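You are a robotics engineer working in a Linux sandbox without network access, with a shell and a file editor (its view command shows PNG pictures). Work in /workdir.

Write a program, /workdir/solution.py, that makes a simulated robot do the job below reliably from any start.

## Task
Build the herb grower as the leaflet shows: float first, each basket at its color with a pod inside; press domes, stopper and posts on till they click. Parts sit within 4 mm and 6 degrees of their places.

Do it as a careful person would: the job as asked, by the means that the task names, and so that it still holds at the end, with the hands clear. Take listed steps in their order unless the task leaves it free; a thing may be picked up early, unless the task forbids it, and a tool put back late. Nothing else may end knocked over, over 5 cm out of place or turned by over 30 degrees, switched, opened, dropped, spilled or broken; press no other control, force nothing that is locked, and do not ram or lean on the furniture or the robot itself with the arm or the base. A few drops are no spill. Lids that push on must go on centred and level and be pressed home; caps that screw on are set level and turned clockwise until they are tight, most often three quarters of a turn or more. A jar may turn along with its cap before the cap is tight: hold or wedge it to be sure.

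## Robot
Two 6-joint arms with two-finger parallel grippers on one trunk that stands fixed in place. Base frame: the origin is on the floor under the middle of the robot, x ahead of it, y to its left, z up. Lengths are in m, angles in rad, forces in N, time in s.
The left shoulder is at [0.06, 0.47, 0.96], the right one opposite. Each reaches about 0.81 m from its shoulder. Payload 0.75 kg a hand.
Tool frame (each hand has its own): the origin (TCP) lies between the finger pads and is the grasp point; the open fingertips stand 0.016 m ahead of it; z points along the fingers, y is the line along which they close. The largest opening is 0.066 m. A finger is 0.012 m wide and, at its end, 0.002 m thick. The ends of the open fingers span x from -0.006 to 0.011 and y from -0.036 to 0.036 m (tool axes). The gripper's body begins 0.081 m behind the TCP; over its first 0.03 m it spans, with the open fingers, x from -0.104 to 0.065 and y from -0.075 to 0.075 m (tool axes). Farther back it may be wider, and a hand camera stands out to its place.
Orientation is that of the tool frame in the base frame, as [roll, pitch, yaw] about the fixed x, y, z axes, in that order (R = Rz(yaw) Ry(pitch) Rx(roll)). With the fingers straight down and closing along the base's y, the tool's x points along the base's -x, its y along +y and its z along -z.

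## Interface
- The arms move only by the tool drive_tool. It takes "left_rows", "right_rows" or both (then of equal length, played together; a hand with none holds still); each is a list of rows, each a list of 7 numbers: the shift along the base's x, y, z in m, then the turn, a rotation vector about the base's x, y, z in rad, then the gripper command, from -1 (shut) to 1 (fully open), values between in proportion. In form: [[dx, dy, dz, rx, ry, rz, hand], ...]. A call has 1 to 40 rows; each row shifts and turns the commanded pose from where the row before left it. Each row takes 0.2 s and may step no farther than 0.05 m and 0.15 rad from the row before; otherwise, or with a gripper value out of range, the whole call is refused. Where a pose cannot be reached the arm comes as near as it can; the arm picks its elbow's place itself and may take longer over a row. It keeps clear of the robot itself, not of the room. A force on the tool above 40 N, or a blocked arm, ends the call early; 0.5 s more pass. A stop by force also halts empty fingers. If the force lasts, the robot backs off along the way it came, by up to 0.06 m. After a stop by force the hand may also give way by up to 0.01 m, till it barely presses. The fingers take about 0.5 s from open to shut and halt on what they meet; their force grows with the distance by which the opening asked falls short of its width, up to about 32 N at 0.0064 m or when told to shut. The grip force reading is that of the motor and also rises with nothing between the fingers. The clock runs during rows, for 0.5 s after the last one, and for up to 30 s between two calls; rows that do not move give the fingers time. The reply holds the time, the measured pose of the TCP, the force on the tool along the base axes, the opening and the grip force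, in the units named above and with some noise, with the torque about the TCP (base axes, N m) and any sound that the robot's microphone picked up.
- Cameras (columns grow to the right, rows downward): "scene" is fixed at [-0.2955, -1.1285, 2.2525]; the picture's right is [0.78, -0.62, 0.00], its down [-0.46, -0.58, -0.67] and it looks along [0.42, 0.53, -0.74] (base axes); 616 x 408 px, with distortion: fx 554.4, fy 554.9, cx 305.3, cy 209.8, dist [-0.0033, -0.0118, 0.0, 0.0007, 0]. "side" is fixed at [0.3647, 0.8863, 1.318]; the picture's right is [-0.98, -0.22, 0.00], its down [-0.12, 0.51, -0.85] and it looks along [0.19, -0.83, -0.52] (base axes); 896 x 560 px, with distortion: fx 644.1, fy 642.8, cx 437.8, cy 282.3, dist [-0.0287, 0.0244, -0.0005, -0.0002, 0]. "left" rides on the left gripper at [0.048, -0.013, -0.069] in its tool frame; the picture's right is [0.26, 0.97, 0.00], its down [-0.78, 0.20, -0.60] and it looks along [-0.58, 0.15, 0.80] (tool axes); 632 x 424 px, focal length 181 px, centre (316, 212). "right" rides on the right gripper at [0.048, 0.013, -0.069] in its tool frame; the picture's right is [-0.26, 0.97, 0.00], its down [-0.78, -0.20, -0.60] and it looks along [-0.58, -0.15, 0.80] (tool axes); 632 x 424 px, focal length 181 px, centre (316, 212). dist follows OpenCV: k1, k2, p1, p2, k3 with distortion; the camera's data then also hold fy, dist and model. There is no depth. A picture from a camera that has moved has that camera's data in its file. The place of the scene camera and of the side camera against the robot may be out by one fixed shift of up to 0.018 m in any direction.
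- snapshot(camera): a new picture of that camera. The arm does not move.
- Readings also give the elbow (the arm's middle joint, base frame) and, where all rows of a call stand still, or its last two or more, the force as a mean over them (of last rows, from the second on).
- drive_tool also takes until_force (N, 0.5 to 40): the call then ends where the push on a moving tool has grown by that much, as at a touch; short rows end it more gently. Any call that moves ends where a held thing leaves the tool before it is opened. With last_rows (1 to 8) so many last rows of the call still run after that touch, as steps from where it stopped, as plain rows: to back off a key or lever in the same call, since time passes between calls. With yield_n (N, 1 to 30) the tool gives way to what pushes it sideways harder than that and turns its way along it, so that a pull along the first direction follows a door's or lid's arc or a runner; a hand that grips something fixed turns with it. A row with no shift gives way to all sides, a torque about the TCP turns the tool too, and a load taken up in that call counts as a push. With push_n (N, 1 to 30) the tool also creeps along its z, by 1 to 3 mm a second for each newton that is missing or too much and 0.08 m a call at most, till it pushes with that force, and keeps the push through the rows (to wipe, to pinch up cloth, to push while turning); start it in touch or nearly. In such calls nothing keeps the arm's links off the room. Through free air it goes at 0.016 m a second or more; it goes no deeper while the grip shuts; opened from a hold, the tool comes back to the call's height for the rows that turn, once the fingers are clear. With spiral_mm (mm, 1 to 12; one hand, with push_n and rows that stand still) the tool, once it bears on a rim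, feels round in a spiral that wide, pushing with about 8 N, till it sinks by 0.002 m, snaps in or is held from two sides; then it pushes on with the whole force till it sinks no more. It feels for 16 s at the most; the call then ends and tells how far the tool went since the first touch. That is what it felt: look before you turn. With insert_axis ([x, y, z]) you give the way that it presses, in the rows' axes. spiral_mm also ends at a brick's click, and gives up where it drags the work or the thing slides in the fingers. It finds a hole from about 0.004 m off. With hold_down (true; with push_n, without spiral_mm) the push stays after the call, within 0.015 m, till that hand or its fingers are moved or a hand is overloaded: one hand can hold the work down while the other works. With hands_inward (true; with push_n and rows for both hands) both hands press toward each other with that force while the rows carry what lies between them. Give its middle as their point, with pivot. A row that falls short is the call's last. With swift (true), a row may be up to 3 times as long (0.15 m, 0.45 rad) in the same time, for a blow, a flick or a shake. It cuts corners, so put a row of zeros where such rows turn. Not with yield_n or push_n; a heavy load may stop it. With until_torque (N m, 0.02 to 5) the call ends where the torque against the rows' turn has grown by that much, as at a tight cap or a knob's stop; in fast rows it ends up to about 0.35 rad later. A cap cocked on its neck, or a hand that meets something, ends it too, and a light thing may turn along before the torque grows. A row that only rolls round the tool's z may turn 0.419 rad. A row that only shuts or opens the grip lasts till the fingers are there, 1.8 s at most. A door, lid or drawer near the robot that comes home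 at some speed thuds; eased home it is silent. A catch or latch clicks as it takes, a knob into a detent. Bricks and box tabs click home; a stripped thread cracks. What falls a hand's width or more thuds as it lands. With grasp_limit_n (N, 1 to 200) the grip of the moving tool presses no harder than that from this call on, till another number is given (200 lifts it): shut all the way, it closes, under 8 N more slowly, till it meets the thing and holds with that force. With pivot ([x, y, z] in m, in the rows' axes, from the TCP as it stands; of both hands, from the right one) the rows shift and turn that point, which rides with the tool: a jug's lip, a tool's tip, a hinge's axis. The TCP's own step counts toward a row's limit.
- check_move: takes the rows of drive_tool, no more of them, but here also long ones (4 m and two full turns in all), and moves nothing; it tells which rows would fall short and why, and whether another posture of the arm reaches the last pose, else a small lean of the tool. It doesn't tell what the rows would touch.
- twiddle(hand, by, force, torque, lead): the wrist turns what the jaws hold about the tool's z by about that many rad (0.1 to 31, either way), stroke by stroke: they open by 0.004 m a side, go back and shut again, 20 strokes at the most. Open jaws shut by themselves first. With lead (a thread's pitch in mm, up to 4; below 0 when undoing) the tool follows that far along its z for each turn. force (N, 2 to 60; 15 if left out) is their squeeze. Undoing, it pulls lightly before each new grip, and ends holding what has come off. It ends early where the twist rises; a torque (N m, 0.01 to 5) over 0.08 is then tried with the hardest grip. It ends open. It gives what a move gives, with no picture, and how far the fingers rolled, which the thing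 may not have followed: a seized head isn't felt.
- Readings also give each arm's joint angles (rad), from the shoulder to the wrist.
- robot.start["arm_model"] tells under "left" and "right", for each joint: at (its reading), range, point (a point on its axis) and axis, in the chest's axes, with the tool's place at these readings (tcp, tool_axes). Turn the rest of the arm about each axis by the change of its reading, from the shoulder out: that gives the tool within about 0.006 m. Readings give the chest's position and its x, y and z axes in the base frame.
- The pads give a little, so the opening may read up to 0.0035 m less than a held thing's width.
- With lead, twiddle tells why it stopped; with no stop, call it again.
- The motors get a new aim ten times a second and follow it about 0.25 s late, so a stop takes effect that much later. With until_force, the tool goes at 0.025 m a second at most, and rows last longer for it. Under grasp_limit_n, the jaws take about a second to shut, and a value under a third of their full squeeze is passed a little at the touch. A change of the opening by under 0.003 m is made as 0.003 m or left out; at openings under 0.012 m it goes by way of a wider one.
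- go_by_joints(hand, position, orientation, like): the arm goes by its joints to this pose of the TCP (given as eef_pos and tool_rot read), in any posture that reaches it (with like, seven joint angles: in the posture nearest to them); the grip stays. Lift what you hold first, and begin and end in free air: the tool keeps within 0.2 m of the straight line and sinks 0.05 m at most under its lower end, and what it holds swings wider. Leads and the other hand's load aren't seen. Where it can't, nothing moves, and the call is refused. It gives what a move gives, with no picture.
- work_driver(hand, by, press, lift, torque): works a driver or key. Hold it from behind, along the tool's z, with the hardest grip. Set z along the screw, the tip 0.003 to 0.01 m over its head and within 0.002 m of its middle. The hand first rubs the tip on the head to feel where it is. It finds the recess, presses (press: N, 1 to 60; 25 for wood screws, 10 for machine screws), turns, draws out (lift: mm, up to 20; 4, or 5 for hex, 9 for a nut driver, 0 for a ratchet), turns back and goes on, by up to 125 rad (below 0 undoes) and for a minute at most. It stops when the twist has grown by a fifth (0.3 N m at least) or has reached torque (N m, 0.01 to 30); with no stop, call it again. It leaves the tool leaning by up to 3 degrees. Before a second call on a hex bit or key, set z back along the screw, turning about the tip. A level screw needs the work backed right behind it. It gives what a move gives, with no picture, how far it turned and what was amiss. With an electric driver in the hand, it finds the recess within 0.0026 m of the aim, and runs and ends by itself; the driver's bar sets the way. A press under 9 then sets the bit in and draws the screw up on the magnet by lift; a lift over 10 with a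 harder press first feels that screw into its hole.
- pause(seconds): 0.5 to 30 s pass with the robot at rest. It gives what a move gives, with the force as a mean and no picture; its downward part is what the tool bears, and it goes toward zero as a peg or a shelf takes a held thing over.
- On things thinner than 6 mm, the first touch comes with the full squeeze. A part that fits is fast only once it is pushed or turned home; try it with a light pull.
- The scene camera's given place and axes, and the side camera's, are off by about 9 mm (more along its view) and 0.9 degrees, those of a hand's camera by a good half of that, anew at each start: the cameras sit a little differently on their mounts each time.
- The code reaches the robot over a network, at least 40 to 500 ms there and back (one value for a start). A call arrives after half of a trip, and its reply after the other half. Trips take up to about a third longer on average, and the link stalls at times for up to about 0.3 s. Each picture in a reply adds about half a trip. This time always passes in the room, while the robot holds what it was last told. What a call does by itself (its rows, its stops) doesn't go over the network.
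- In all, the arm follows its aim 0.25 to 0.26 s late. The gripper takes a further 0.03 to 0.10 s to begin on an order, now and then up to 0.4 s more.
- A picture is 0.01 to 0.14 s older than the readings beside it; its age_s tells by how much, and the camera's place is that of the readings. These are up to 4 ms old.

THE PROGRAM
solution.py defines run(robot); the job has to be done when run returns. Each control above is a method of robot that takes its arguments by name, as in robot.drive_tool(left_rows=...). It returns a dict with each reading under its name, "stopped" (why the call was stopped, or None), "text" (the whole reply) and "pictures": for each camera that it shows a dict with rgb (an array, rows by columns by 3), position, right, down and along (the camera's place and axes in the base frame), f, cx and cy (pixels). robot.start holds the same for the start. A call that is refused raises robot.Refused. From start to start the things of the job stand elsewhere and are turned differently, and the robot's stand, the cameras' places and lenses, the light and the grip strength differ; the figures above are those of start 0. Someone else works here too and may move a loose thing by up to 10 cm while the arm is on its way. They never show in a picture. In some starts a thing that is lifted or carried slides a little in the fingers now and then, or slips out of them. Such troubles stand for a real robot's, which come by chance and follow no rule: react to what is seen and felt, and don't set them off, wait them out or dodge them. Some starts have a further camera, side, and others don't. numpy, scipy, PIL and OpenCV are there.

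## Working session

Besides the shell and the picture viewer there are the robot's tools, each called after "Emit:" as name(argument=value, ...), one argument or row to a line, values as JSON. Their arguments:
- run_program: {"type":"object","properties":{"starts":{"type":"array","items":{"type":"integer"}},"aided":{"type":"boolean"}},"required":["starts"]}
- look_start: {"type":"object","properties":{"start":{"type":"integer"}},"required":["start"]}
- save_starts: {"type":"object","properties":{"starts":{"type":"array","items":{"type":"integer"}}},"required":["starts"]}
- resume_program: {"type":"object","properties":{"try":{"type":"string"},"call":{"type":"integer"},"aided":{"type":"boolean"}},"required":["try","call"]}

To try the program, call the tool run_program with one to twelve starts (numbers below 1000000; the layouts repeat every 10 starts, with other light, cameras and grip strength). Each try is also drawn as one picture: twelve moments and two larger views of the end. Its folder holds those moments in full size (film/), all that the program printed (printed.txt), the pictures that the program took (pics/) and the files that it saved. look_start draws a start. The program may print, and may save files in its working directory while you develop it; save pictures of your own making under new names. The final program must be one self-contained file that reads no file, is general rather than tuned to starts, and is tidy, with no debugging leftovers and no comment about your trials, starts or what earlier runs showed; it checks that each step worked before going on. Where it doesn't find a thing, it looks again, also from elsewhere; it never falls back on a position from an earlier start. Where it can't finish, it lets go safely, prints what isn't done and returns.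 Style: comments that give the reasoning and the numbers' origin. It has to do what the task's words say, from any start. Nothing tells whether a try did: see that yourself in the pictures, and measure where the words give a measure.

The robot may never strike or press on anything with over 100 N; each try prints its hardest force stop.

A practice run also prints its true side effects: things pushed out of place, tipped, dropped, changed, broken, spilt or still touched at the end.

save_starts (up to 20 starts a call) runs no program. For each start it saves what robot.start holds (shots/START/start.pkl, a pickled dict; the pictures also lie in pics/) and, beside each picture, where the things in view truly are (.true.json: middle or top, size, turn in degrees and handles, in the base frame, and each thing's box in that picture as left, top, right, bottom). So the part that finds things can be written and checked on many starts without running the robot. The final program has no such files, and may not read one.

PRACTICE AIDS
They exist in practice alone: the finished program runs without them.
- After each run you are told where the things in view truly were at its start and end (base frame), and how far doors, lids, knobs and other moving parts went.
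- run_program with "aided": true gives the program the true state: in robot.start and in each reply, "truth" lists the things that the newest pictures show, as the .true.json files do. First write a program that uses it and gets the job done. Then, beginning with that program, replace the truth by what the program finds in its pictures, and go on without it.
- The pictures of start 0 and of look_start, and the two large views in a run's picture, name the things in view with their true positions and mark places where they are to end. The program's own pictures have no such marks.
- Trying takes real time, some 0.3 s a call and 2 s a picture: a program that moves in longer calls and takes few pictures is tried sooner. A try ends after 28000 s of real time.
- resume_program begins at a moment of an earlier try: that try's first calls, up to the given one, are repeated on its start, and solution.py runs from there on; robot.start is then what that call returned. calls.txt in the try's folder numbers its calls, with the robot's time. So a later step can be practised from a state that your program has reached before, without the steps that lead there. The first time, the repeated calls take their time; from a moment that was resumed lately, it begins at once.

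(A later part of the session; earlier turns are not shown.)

```bash
cd /workdir && cat exp/e5.py && cat dev/d1.py dev/core.py dev/per.py dev/ed.py dev/p1.py dev/fake.py util.py
```

```text
SURVEY = {"left": (1.0, [(.50,.45,0,10),(.53,.47,-60,5),(.57,.48,-110,15),(.48,.37,-160,-15),(.56,.37,65,15),(.51,.40,-20,30),(.52,.29,-80,25),(.45,.18,-35,25),(.44,.13,35,10),(.50,.25,-130,10)]),
          "right": (0.98, [(.49,-.31,0,10),(.55,-.33,75,15),(.52,-.25,130,5),(.45,-.30,170,-20),(.55,-.35,20,35),(.51,-.28,-50,10),(.49,-.19,40,25),(.42,-.12,-15,15),(.47,-.13,105,15),(.42,-.08,55,40)])}
def run(robot):
    robot=Log(robot); out=open('out.txt','w')
    def say(*a): print(*a,file=out,flush=True)
    arms=[Arm(robot,n) for n in('left','right')]
    def park(a): return pose([0.28,0.56*a.side,1.08],tool_axes(0.3*a.side,0))
    for a in arms:
        a.follow(a.line(shifted(a.tool,UP*max(0,1.04-a.tcp[2]))),a.swing(a.ik(park(a)),a.ik(shifted(a.tool,UP*max(0,1.04-a.tcp[2])))),pace=0.045)
    V=[]
    for a in arms:
        z,L=SURVEY[a.name]
        for x,y,h,t in L:
            X=pose([x,y,z],tool_axes(h*DEG,t*DEG)); s=a.follow(a.swing(a.ik(X)),pace=0.045); say('survey',a.name,gap(X,a.tool)*1000,s); V.append(a.look())
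        a.follow(a.swing(a.ik(park(a))),pace=0.045)
    t0=_time.process_time(); cloud,e=calibrate(arms,V); say('cal',len(cloud),e,_time.process_time()-t0,[a.errors*1000 for a in arms],robot.r.start['time_s'],arms[1].reply['time_s'])
    room=Room(); SH={'stoneware trough':TROUGH,'level float':FLOAT,'planting deck':DECK,'lamp bar':LAMP,'peat pod':POD,'humidity dome':DOME}
    for t in robot.start['truth']:
        s=SH.get(t['name'],BASKET); c=np.array(t['centre']); c[2]=t['foot_top_z'][0]+.008*(s is DECK)
        if t['tilt']>10: c[2]=.74
        room.things.append(Thing(t['name'],s,pose(c+[.003,0,0],turn(2,t['yaw']*DEG))))
    by={t.name:t for t in room.things}
    if 'planting deck' in by:
        D=by['planting deck'].pose; tray=pose(place(D,[0,-.062,0])*[1,1,0]+.74*UP,D[:3,:3]); room.things.append(Thing('tray',LARGE_TRAY,tray))
        for x,y in SOCKETS: room.things.append(Thing('post',POST,pose(place(tray,[x*MM,y*MM,.008]))))
    room.clutter=cKDTree(np.vstack([cloud[(cloud[:,0]>.72)&(cloud[:,2]>.83)],[5,5,5]]))
    for a in arms:
        pts=[t.middle for t in room.things if t.name!='tray' and (t.middle[1]>by['stoneware trough'].middle[1]-.02)==(a.side>0)]
        if a.side>0: pts+=[place(by['stoneware trough'].pose,[x,0,.04]) for x in(-.12,.12)]+[place(by[n].pose,[x,0,0]) for n in('planting deck','lamp bar') if n in by for x in(-.1,.1)]
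        mine=[]
        for p in pts:
            t0=_time.process_time()
            try: v=room.look_at(a,p,0.2,[v for v in mine if norm(v.eye-p)<.26]); mine.append(v); say('look',a.name,p,v.tool[:3,3],round(_time.process_time()-t0,2))
            except Trouble as e: say('look',a.name,p,e)
        V+=mine; room.travel(a,park(a))
    t0=_time.process_time(); cloud,e=calibrate(arms,V); say('cal',len(cloud),e,_time.process_time()-t0,[a.errors*1000 for a in arms],arms[1].reply['time_s'])
    a=arms[0]; tr=by['stoneware trough']; mine=[v for v in V if v.arm is a]
    say('fit',fit([tr],mine,[np.diag([4*MM]*3+[.3*DEG]*2+[2*DEG])],room.things),tr.pose[:3,3]*1000,heading_of(tr.pose)/DEG)
    opts=[]
    for end,y,flip,t in itertools.product((-1,1),(-.025,.025),(-1,1),np.arange(0,45,5)*DEG):
        X=pose(place(tr.pose,[end*.1272,y,.062]),tool_axes(heading_of(tr.pose)+flip*np.pi/2,t)); Y=shifted(X,UP*.05)
        if min(a.slack(a.ik(X)),a.slack(a.ik(Y)))>.03 and room.clearance(a,a.ik(X),.03,[tr])>.01: opts.append((t+.01*norm(X[:3,3]-a.shoulder)-2*(end*tr.pose[1,0]>0),len(opts),X))
    if not opts: return
    X=min(opts)[2]; a.set_opening(.03); room.travel(a,shifted(X,UP*.04)); a.settle(shifted(X,UP*.04)); a.follow(a.line(X),pace=.01); say('at',gap(X,a.tool)*1000)
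    def rep(tag,Y): r=robot.pause(seconds=.5); a.take_reading(r); say(tag,gap(Y,a.tool)*1000,a.opening,r['left_wrist_force'],a.heard[-150:].replace('\n','|') if 'sound' in a.heard else '')
    rep('before',X); a.set_opening(0,200); rep('shut',X); a.look()
    for dz in(.01,.02,.03,0):
        Y=shifted(X,UP*dz); a.follow(a.line(Y),pace=.006,free=False); rep(f'lift {dz}',Y); a.look()
    d=unit((a.shoulder-X[:3,3])*[1,1,0])
    for k in(.02,.04,.06,.08):
        Y=shifted(X,d*k); a.follow(a.line(Y),pace=.006,free=False); rep(f'drag {k}',Y)
    a.set_opening(.03); rep('open',Y); a.follow(a.line(shifted(a.tool,UP*.06)),pace=.01); a.set_opening(.066); a.look(); a.follow(a.line(shifted(a.tool,UP*.1+d*.1)),pace=.02)
from per import *
np.set_printoptions(precision=1,suppress=True,linewidth=200)
K=[('trough',TROUGH,['white'],1),('deck',DECK,['bamboo'],1),('lamp',LAMP,['white'],1),]+[(c,BASKET,[c],1) for c in('green','purple','yellow','red')]+[('float',FLOAT,['cork','orange'],1),('stopper',STOPPER,['blue'],1),('pod',POD,['peat'],4),('dome',DOME,['clear'],4),('small',SMALL_TRAY,['grey','clear'],1),('large',LARGE_TRAY,['grey','clear','bamboo'],1),('post',POST,['grey'],2)]
only=os.environ.get('ONLY','').split()
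for s in sys.argv[1:]:
    arms,V,T=calibrated(globals(),f'007_start{s}','cal20.pkl',20)
    for a in arms: a.white=white_of([v for v in V if v.arm is a])
    known=[]
    for n,sh,p,c in K:
        t0=time.time(); t=Thing(n,sh,p); W=((.3,-.6),(.88,.76)) if n!='large' else (known[1].middle[:2]-.3,known[1].middle[:2]+.3); G=[known[1].pose@pose([0,-.062,-.022])] if n=='large' else guesses(t,V,.74,*W,c+2) if n!='post' else []; t1=time.time(); G+=[known[-1].pose@pose([x*MM,y*MM,.008]) for x,y in SOCKETS if n=='post']; R=ranked(t,G,V,known); got=[]; rest=[]
        for r in R:
            if len(got)<c and all(norm(r[3].middle-g[3].middle)>.02 for g in got): got.append(r)
            elif all(norm(r[3].middle-g[3].middle)>.004 or norm(r[3].pose[:3,2 if sh.round else 0]-g[3].pose[:3,2 if sh.round else 0])>.3 for g in got+rest): rest.append(r)
        if only and n in only and 0: pass
        tr=[np.array(x['centre']) for k in T for x in T[k] if n in k]
        f=lambda r:f'{r[1]:.2f}/{r[2]:.2f} l{lean_of(r[3].pose)/DEG:.0f}'+(f' d{min(norm((r[3].middle-x)[:2]) for x in tr)*1000:.0f}' if tr else f' {r[3].middle*1000}')
        if not only or n in only: print(s,n.ljust(7),len(G),f'{t1-t0:.1f}+{time.time()-t1:.1f}s',' | '.join(f(r) for r in got),'  <<  ',' | '.join(f(r) for r in rest[:2]))
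        known+=[r[3] for r in got]
    pickle.dump([(t.name,t.pose) for t in known],open(rd(f'007_start{s}')+'/found.pkl','wb'))
import sys,glob,pickle,os,time
sys.path.insert(0,'/workdir')
def load(*names):
    return ''.join(open(f'/workdir/src/{n}.py').read() for n in names)
class FakeRobot:
    def __init__(s,start): s.start=start
def rd(d):
    return d if '/' in d else '/workdir/runs/'+d
def replay(G,d,upto=10**9):
    """arms and all hand views of a logged run; G = globals with the program loaded"""
    import util
    d=rd(d); L=util.calls(d); R=FakeRobot(L[0][2]); arms={h:G['Arm'](R,h) for h in('left','right')}; V=[]
    for p in util.pics(d,upto=upto):
        if p['cam'] not in arms: continue
        a=arms[p['cam']]; a.take_reading(p['read']); R.snapshot=lambda camera,p=p:{'pictures':{camera:p}}
        v=a.look(); v.call=p['call']; v.truth=p['truth']; V.append(v)
    return list(arms.values()),V,L
def calibrated(G,d,name='cal.pkl',upto=10**9):
    d=rd(d)
    arms,V,L=replay(G,d,upto); C=pickle.load(open(d+'/'+name,'rb'))
    for a in arms:
        if a.name in C: a.errors,a.doubt=C[a.name]
    for v in V: v.update()
    for a in arms:
        if 'white_of' in G and any(v.arm is a for v in V): a.white=G['white_of']([v for v in V[:20] if v.arm is a])
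    T={}
    for t in L[0][2].get('truth',[]): T.setdefault(t['name'],[]).append(t)
    G['CLOUD']=C.get('cloud')
    return arms,V,T
from rect import *
exec(load('c_shape','c_parts','c_view','e_fit','e_find'))
def draw(v,things,others=(),k=3,box=None,found=False):
    im=cv2.resize(v.rgb,None,fx=k,fy=k,interpolation=cv2.INTER_CUBIC); im=(255*(im/255.)**.8).astype(np.uint8)
    cs,_=cv2.findContours(cv2.resize(v.clear,None,fx=k,fy=k,interpolation=0),cv2.RETR_LIST,1); cv2.drawContours(im,cs,-1,(255,0,255),1)
    for t in things:
        p,n=v.edges(t,[*things,*others])
        if len(p)==0: continue
        uv=v.project(p)[0]; off,sure,sc=v.steps_near(p,n,1)
        for a,o,s in zip(uv,off,sure): cv2.circle(im,tuple(np.int32((a+.5)*k*8-4)),8,(0,255,0) if abs(o)<1 and s>.5 else (255,255,0) if s>.5 else (0,200,255),-1,cv2.LINE_AA,3)
    if box is not None:
        t=things[0] if box is True else box; b=t.shape.box; c=carry(t.pose,np.array(list(itertools.product(*b.T)))); uv=v.project(c)[0]
        lo=np.clip(uv.min(0)-8,0,[600,400]).astype(int)*k; hi=np.clip(uv.max(0)+8,20,[632,424]).astype(int)*k; im=im[lo[1]:hi[1],lo[0]:hi[0]]
    return im
def tiles(ims,n,size=320,labels=None,name='/workdir/v/a.png'):
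    sheet([cv2.resize(i,None,fx=size/max(i.shape[:2]),fy=size/max(i.shape[:2]),interpolation=cv2.INTER_AREA) if i.size else np.zeros((9,9,3),np.uint8) for i in ims],n,labels=labels,name=name)
SH={'stoneware trough':TROUGH,'level float':FLOAT,'planting deck':DECK,'lamp bar':LAMP,'peat pod':POD,'humidity dome':DOME}
def truth_things(T,G=np.array([3.5,1.7,0.5])*MM):
    out=[]
    for n,L in T.items():
        for t in L:
            s=SH.get(n,BASKET)
            if t['tilt']>10: continue
            out.append(Thing(n,s,(),shifted(tp(t),G+UP*.006*(s is DECK))))
    return out
def S(p=3,z=None,tilt=0.5,yaw=2): return np.diag([p*MM,p*MM,(z or p)*MM,tilt*DEG,tilt*DEG,yaw*DEG])
SHP={'trough':TROUGH,'deck':DECK,'lamp':LAMP,'float':FLOAT,'stopper':STOPPER,'pod':POD,'dome':DOME,'post':POST,'small':SMALL_TRAY,'large':LARGE_TRAY,'leaflet':LEAFLET}
PT={'trough':['white'],'deck':['bamboo'],'lamp':['white'],'float':['cork','orange'],'stopper':['blue'],'pod':['peat'],'dome':['clear'],'post':['grey'],'small':['grey'],'large':['grey']}
def found(s): return [Thing(n,SHP.get(n,BASKET),PT.get(n,[n]),T) for n,T in pickle.load(open(rd(f'007_start{s}')+'/found.pkl','rb'))]
def sub(f,a,b,n=1):
    f='/workdir/src/'+f+'.py'; s=open(f).read(); assert a in s,(f,a); open(f,'w').write(s.replace(a,b,n))
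def between(f,a,b,new):
    f='/workdir/src/'+f+'.py'; s=open(f).read(); i=s.index(a); j=s.index(b,i+1) if b else len(s); open(f,'w').write(s[:i]+new+s[j:])
from map import *
exec(load('f_room','g_plan'))
np.set_printoptions(precision=2,suppress=True,linewidth=200)
def world(s):
    arms,V,T=calibrated(globals(),f'007_start{s}','cal20.pkl',0); K=found(s); room=Room(); room.things=K; room.table=np.mean([o.pose[2,3] for o in K if o.name in('small','large')])
    for t in K:
        if t.name=='stopper':
            on=room.distance((t.middle*[1,1,0]+(room.table+.004)*UP)[None],[t],False)[0]<0
            t.pose=t.shape.resting(t.middle*[1,1,0]+(room.table+.008*on)*UP,*((np.pi/2,np.arctan2(t.pose[1,2],t.pose[0,2])) if s in(25,26) else ()))
        elif t.shape.round and lean_of(t.pose)<.3: t.pose=pose(t.pose[:3,3])
    return arms,room,K
def seats(K):
    N=lambda n:[t for t in K if t.name==n]; tr=N('trough')[0].pose; at=lambda *p:tr@pose(np.array(p)*MM)
    S=[(N('float'),at(*STEM_HOLE,FLOOR)),(N('deck'),at(0,0,RIM))]
    S+=[(N(c),at(*h,RIM+8-43)) for c,h in zip(('green','purple','yellow','red'),BASKET_HOLES)]
    S+=[(N('pod'),at(*h,RIM+8-43+25)) for h in BASKET_HOLES]+[(N('dome'),at(*h,RIM+8+3)) for h in BASKET_HOLES]
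    return S+[(N('stopper'),at(*FILL_HOLE,RIM-.5))]+[(N('post'),at(x,0,22)) for x in(-141,141)]+[(N('lamp'),at(0,0,180))]
if __name__=='__main__':
  for s in map(int,sys.argv[1:]):
    arms,room,K=world(s); P=Planner(room,arms); done=[]; print('==',s); t0=time.time()
    for C,G in seats(K):
        t=min([c for c in C if c not in done],key=lambda c:norm(c.middle-arms[1].shoulder)); done.append(t); line=t.name.ljust(8)
        try:
            for i in range(6):
                m=P.next_move(t,G); a=m.arm; a.held,a.hold,a.grasp=t,inverse(m.tool)@t.pose,m.grasp
                try: m2=P.next_move(t,G)
                finally: a.held=None
                tl=lambda T:round(np.degrees(np.arccos(-T[2,2])))
                t.pose=m2.tool@a.hold; line+=(f'[{m.cost:.1f}]' if i==0 else '')+f' {a.name[0]}{tl(m.tool)}>{tl(m2.tool)}'+('' if m2.last else f'@{t.middle[0]:.2f},{t.middle[1]:.2f}'+('L' if lean_of(t.pose)>.5 else ''))
                if m2.last: break
        except Trouble as e: line+=' FAIL'
        t.pose=G if t.name!='pod' else shifted(G,-.022*UP); print(line,end=' | ')
    print(f'{time.time()-t0:.0f}s')
# a kinematic stand-in for the robot, to catch plain bugs before a real try
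import sys,os,pickle,numpy as np,time
sys.path.insert(0,'/workdir'); import util
src=open('/workdir/solution.py').read(); G={}; exec(compile(src,'/workdir/solution.py','exec'),G)
class R:
    class Refused(Exception): pass
    def __init__(s,d):
        s.start=util.calls(d)[0][2]; s.r=dict(s.start); s.a={h:G['Arm'](s,h) for h in('left','right')}; s.T={h:a.fk(a.command) for h,a in s.a.items()}; s.t=0
        s.P=util.pics(d,upto=2)[0]
    def reply(s):
        r=dict(s.r); r.update(stopped=None,text='',pictures={},time_s=s.t)
        for h,a in s.a.items():
            q=a.ik(s.T[h]); q=q+a.rest(q)[0]; r[h+'_eef_pos']=list(a.fk(q)[:3,3]); r[h+'_joint angles']=list(np.insert(q,2,0)); s.__dict__[h]=a.fk(q)
        return r
    def drive_tool(s,**kw):
        for h in s.a:
            for row in kw.get(h+'_rows',[]):
                assert np.linalg.norm(row[:3])<=.05 and np.linalg.norm(row[3:6])<=.15
                s.T[h]=G['nudged'](s.T[h],np.array(row[:6])); s.t+=.2; s.r[h+'_grip_width']=(row[6]+1)*.033
        s.t+=.9; return s.reply()
    def pause(s,seconds): s.t+=seconds; return s.reply()
    def snapshot(s,camera):
        s.reply(); C=s.__dict__[camera]@s.a[camera].stated_mount; p=dict(s.P); p.update(position=C[:3,3],right=C[:3,0],down=C[:3,1],along=C[:3,2]); s.t+=.6
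        return {'pictures':{camera:p}}
if __name__=='__main__':
    os.makedirs('/tmp/f',exist_ok=True); os.chdir('/tmp/f')
    G['calibrate']=lambda a,v:(np.zeros((3,3)),0); G['fit']=lambda *a,**k:0
    r=R('/workdir/runs/'+sys.argv[1]); t=time.time(); G['run'](r); print(open('out.txt').read(),r.t,time.time()-t)
import pickle,glob,cv2,numpy as np,re,os
from scipy.spatial.transform import Rotation as Rot
np.set_printoptions(precision=4,suppress=True,linewidth=200)
def rundir(r):
    return r if '/' in str(r) else glob.glob(f'/workdir/runs/{int(r):03d}_*')[0]
def calls(r):
    f=open(rundir(r)+'/log.pkl','rb'); L=[]
    while True:
        try: L.append(pickle.load(f))
        except Exception: return L
def pics(r,load=True,upto=10**9):
    """every picture after the start, with the readings before it"""
    d=rundir(r); files=sorted([f for f in glob.glob(d+'/pics/*.png') if not os.path.basename(f).startswith('000_')],key=lambda f:int(os.path.basename(f).split('_')[0]))
    out=[];last=None;k=0
    for i,(name,kw,rep) in enumerate(calls(r)):
        if 'left_eef_pos' in rep: last=rep
        if name=='snapshot':
            if k>=upto: break
            c=kw['camera']; p=dict(rep['pictures'][c]); p['cam']=c; p['file']=files[k]; k+=1; p['call']=i
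            assert p['file'].endswith(c+'.png')
            if load: p['rgb']=cv2.imread(p['file'])[...,::-1].copy()
            p['read']=last; p['truth']=rep.get('truth'); out.append(p)
    return out
def sheet(ims,n,name='/workdir/v/a.png',scale=1,labels=None,rgb=True):
    ims=[cv2.resize(np.ascontiguousarray(i[...,::-1] if rgb else i),None,fx=scale,fy=scale,interpolation=cv2.INTER_CUBIC if scale>1 else cv2.INTER_AREA) for i in ims]
    h=max(i.shape[0] for i in ims);w=max(i.shape[1] for i in ims)
    S=np.zeros((h*((len(ims)+n-1)//n),w*n,3),np.uint8)
    for k,i in enumerate(ims):
        if labels is not None: cv2.putText(i,str(labels[k]),(3,16),0,0.55,(0,255,255),2)
        S[k//n*h:k//n*h+i.shape[0],k%n*w:k%n*w+i.shape[1]]=i
    cv2.imwrite(name,S)
```

View /workdir/start0/pics/000_side.png

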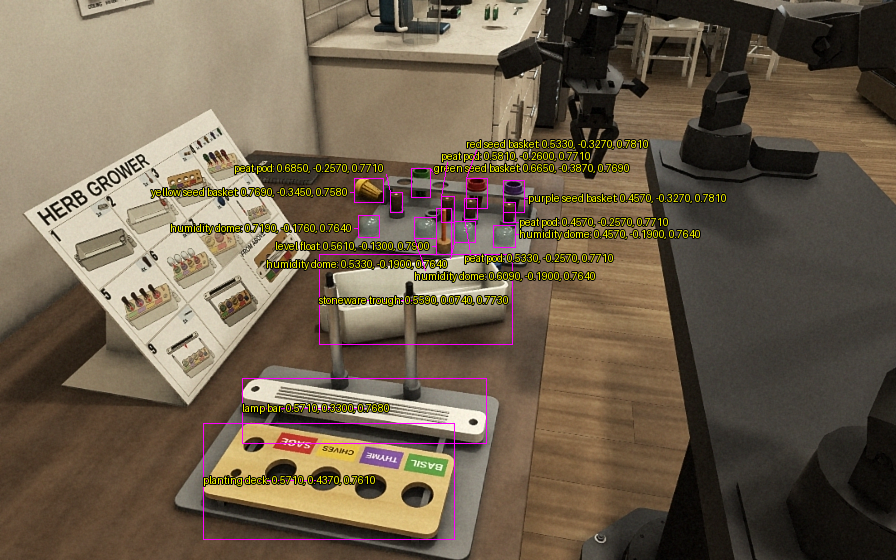

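```bash
cd /workdir && ls runs v dev exp && ls runs/007_start20 && cat runs/007_start20/out.txt | cut -c1-200 | tail -40
```

```text
dev:
c1.py
c2.py
cal1.py
core.py
d1.py
dims.json
dims.py
dims2.py
dims3.py
dims_out.json
dims_poses.pkl
ed.py
f1.py
fake.py
kin2.py
leaf.py
m1.py
m2.py
map.py
mkset.py
mkset2.py
o1.py
o2.py
o3.py
p1.py
p2.py
p3.py
p4.py
p5.py
p6.py
per.py
r1.py
r2.py
r3.py
r4.py
r5.py
rect.py
servo2.py
servo3.py
sv.py
yellow.pkl

exp:
base0.py
e1.py
e2.py
e3.py
e4.py
e5.py

runs:
002_start0
003_start0
004_start0
005_start0
006_start0
006_start1
006_start2
006_start8
007_start20
007_start21
007_start22
007_start23
007_start24
007_start25
007_start26
007_start27
007_start28
007_start29

v:
a.png
b.png
c.png
d.png
cal.pkl
cal2.pkl
cal20.pkl
calls.txt
film
film.png
fitted.pkl
found.pkl
found2.pkl
log.pkl
out.txt
pics
printed.txt
solution.py
survey right [ 0.1  -0.5  -0.4  -4.3  -3.76 -0.54] None
cal 49 0.1321648123595347 3.158440456 [array([ -6.83,  -2.51,   3.51,  13.03, -18.25,  71.44,  -5.28,  -5.52,  -0.18,  -0.83,  -6.05,  -0.6 ,   0.22,  -0.3 ,  -0.67]), array([  0.7 ,   2.03,  -6.34,  
look left [0.56 0.07 0.77] [0.54 0.11 0.9 ] 0.04
look left [0.57 0.44 0.77] [0.6  0.45 0.89] 0.07
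look left [0.57 0.33 0.77] [0.51 0.23 0.92] 0.09
look left [0.52 0.27 0.83] [0.47 0.3  0.95] 0.08
look left [0.62 0.27 0.83] [0.62 0.33 0.95] 0.04
look left [0.46 0.02 0.78] [ 0.39 -0.01  0.89] 0.08
look left [0.67 0.13 0.78] [0.6  0.12 0.89] 0.03
look left [0.47 0.44 0.76] [0.41 0.41 0.88] 0.08
look left [0.67 0.44 0.76] [0.64 0.44 0.89] 0.04
look left [0.47 0.33 0.76] [0.45 0.35 0.89] 0.04
look left [0.67 0.33 0.76] [0.62 0.36 0.88] 0.03
look right [ 0.56 -0.13  0.79] [ 0.57 -0.14  0.92] 0.03
look right [ 0.67 -0.39  0.77] [ 0.66 -0.39  0.9 ] 0.03
look right [ 0.46 -0.26  0.77] [ 0.44 -0.29  0.9 ] 0.04
look right [ 0.46 -0.33  0.78] [ 0.44 -0.3   0.91] 0.04
look right [ 0.54 -0.26  0.77] [ 0.54 -0.25  0.91] 0.04
look right [ 0.77 -0.34  0.77] [ 0.73 -0.4   0.88] 0.03
look right [ 0.58 -0.26  0.77] [ 0.59 -0.27  0.9 ] 0.03
look right [ 0.54 -0.33  0.78] [ 0.53 -0.4   0.89] 0.04
look right [ 0.69 -0.26  0.77] [ 0.63 -0.21  0.89] 0.04
look right [ 0.46 -0.19  0.76] [ 0.42 -0.13  0.88] 0.04
look right [ 0.54 -0.19  0.76] [ 0.51 -0.21  0.89] 0.04
look right [ 0.61 -0.19  0.76] [ 0.59 -0.25  0.88] 0.03
look right [ 0.72 -0.18  0.76] [ 0.66 -0.2   0.88] 0.04
cal 111 0.15052933628804804 8.086077749000001 [array([ -6.07,  -4.53,   3.98,  13.09, -17.88,  71.44,  -5.32,  -5.49,  -0.11,  -0.71,  -5.98,  -0.6 ,   0.36,   0.74,  -0.06]), array([  3.44,  -4.96,  
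fit [0.72] [563.27  75.22 741.64] 27.24556287557001
at [-0.7   0.12 -0.82 -0.2  -1.35  2.51]
before [-0.8   0.23 -1.22 -1.7  -2.68  2.56] 0.03 [1.7, -1.1, 3.3] 
shut [-0.9   1.02 -2.23  2.58 -1.5   1.01] 0.0059 [10.8, -12.0, 0.2] 
lift 0.01 [-0.41  3.32 -7.27  8.98  9.43 -7.96] 0.0059 [0.7, 0.0, -13.1] 
lift 0.02 [ -0.02   4.42 -11.31  16.4   16.11 -11.01] 0.0059 [2.5, -1.2, -14.2] 
lift 0.03 [ -0.03   5.52 -16.83  20.86  20.1  -12.02] 0.0061 [-0.5, 0.2, -2.8] 
lift 0 [-2.61  1.39 -1.89 15.85 15.24  0.02] 0.0059 [4.5, -5.6, 8.8] 
drag 0.02 [  0.77   0.72  -2.11   7.22  -3.54 -41.88] 0.0059 [16.9, -18.4, -6.9] 
drag 0.04 [  2.36   0.62  -1.85   5.62  -4.64 -50.43] 0.0065 [16.0, -16.2, -8.1] 
drag 0.06 [  2.46   0.6   -1.91   6.93  -3.15 -43.88] 0.007 [13.2, -13.0, -6.5] 
drag 0.08 [  1.17  -0.43  -2.05   1.21  -5.83 -49.22] 0.0074 [9.3, -9.1, -9.2] 
open [  0.57  -0.44  -1.75   2.25  -2.53 -41.21] 0.0304 [-6.6, 6.4, 0.3] 
```

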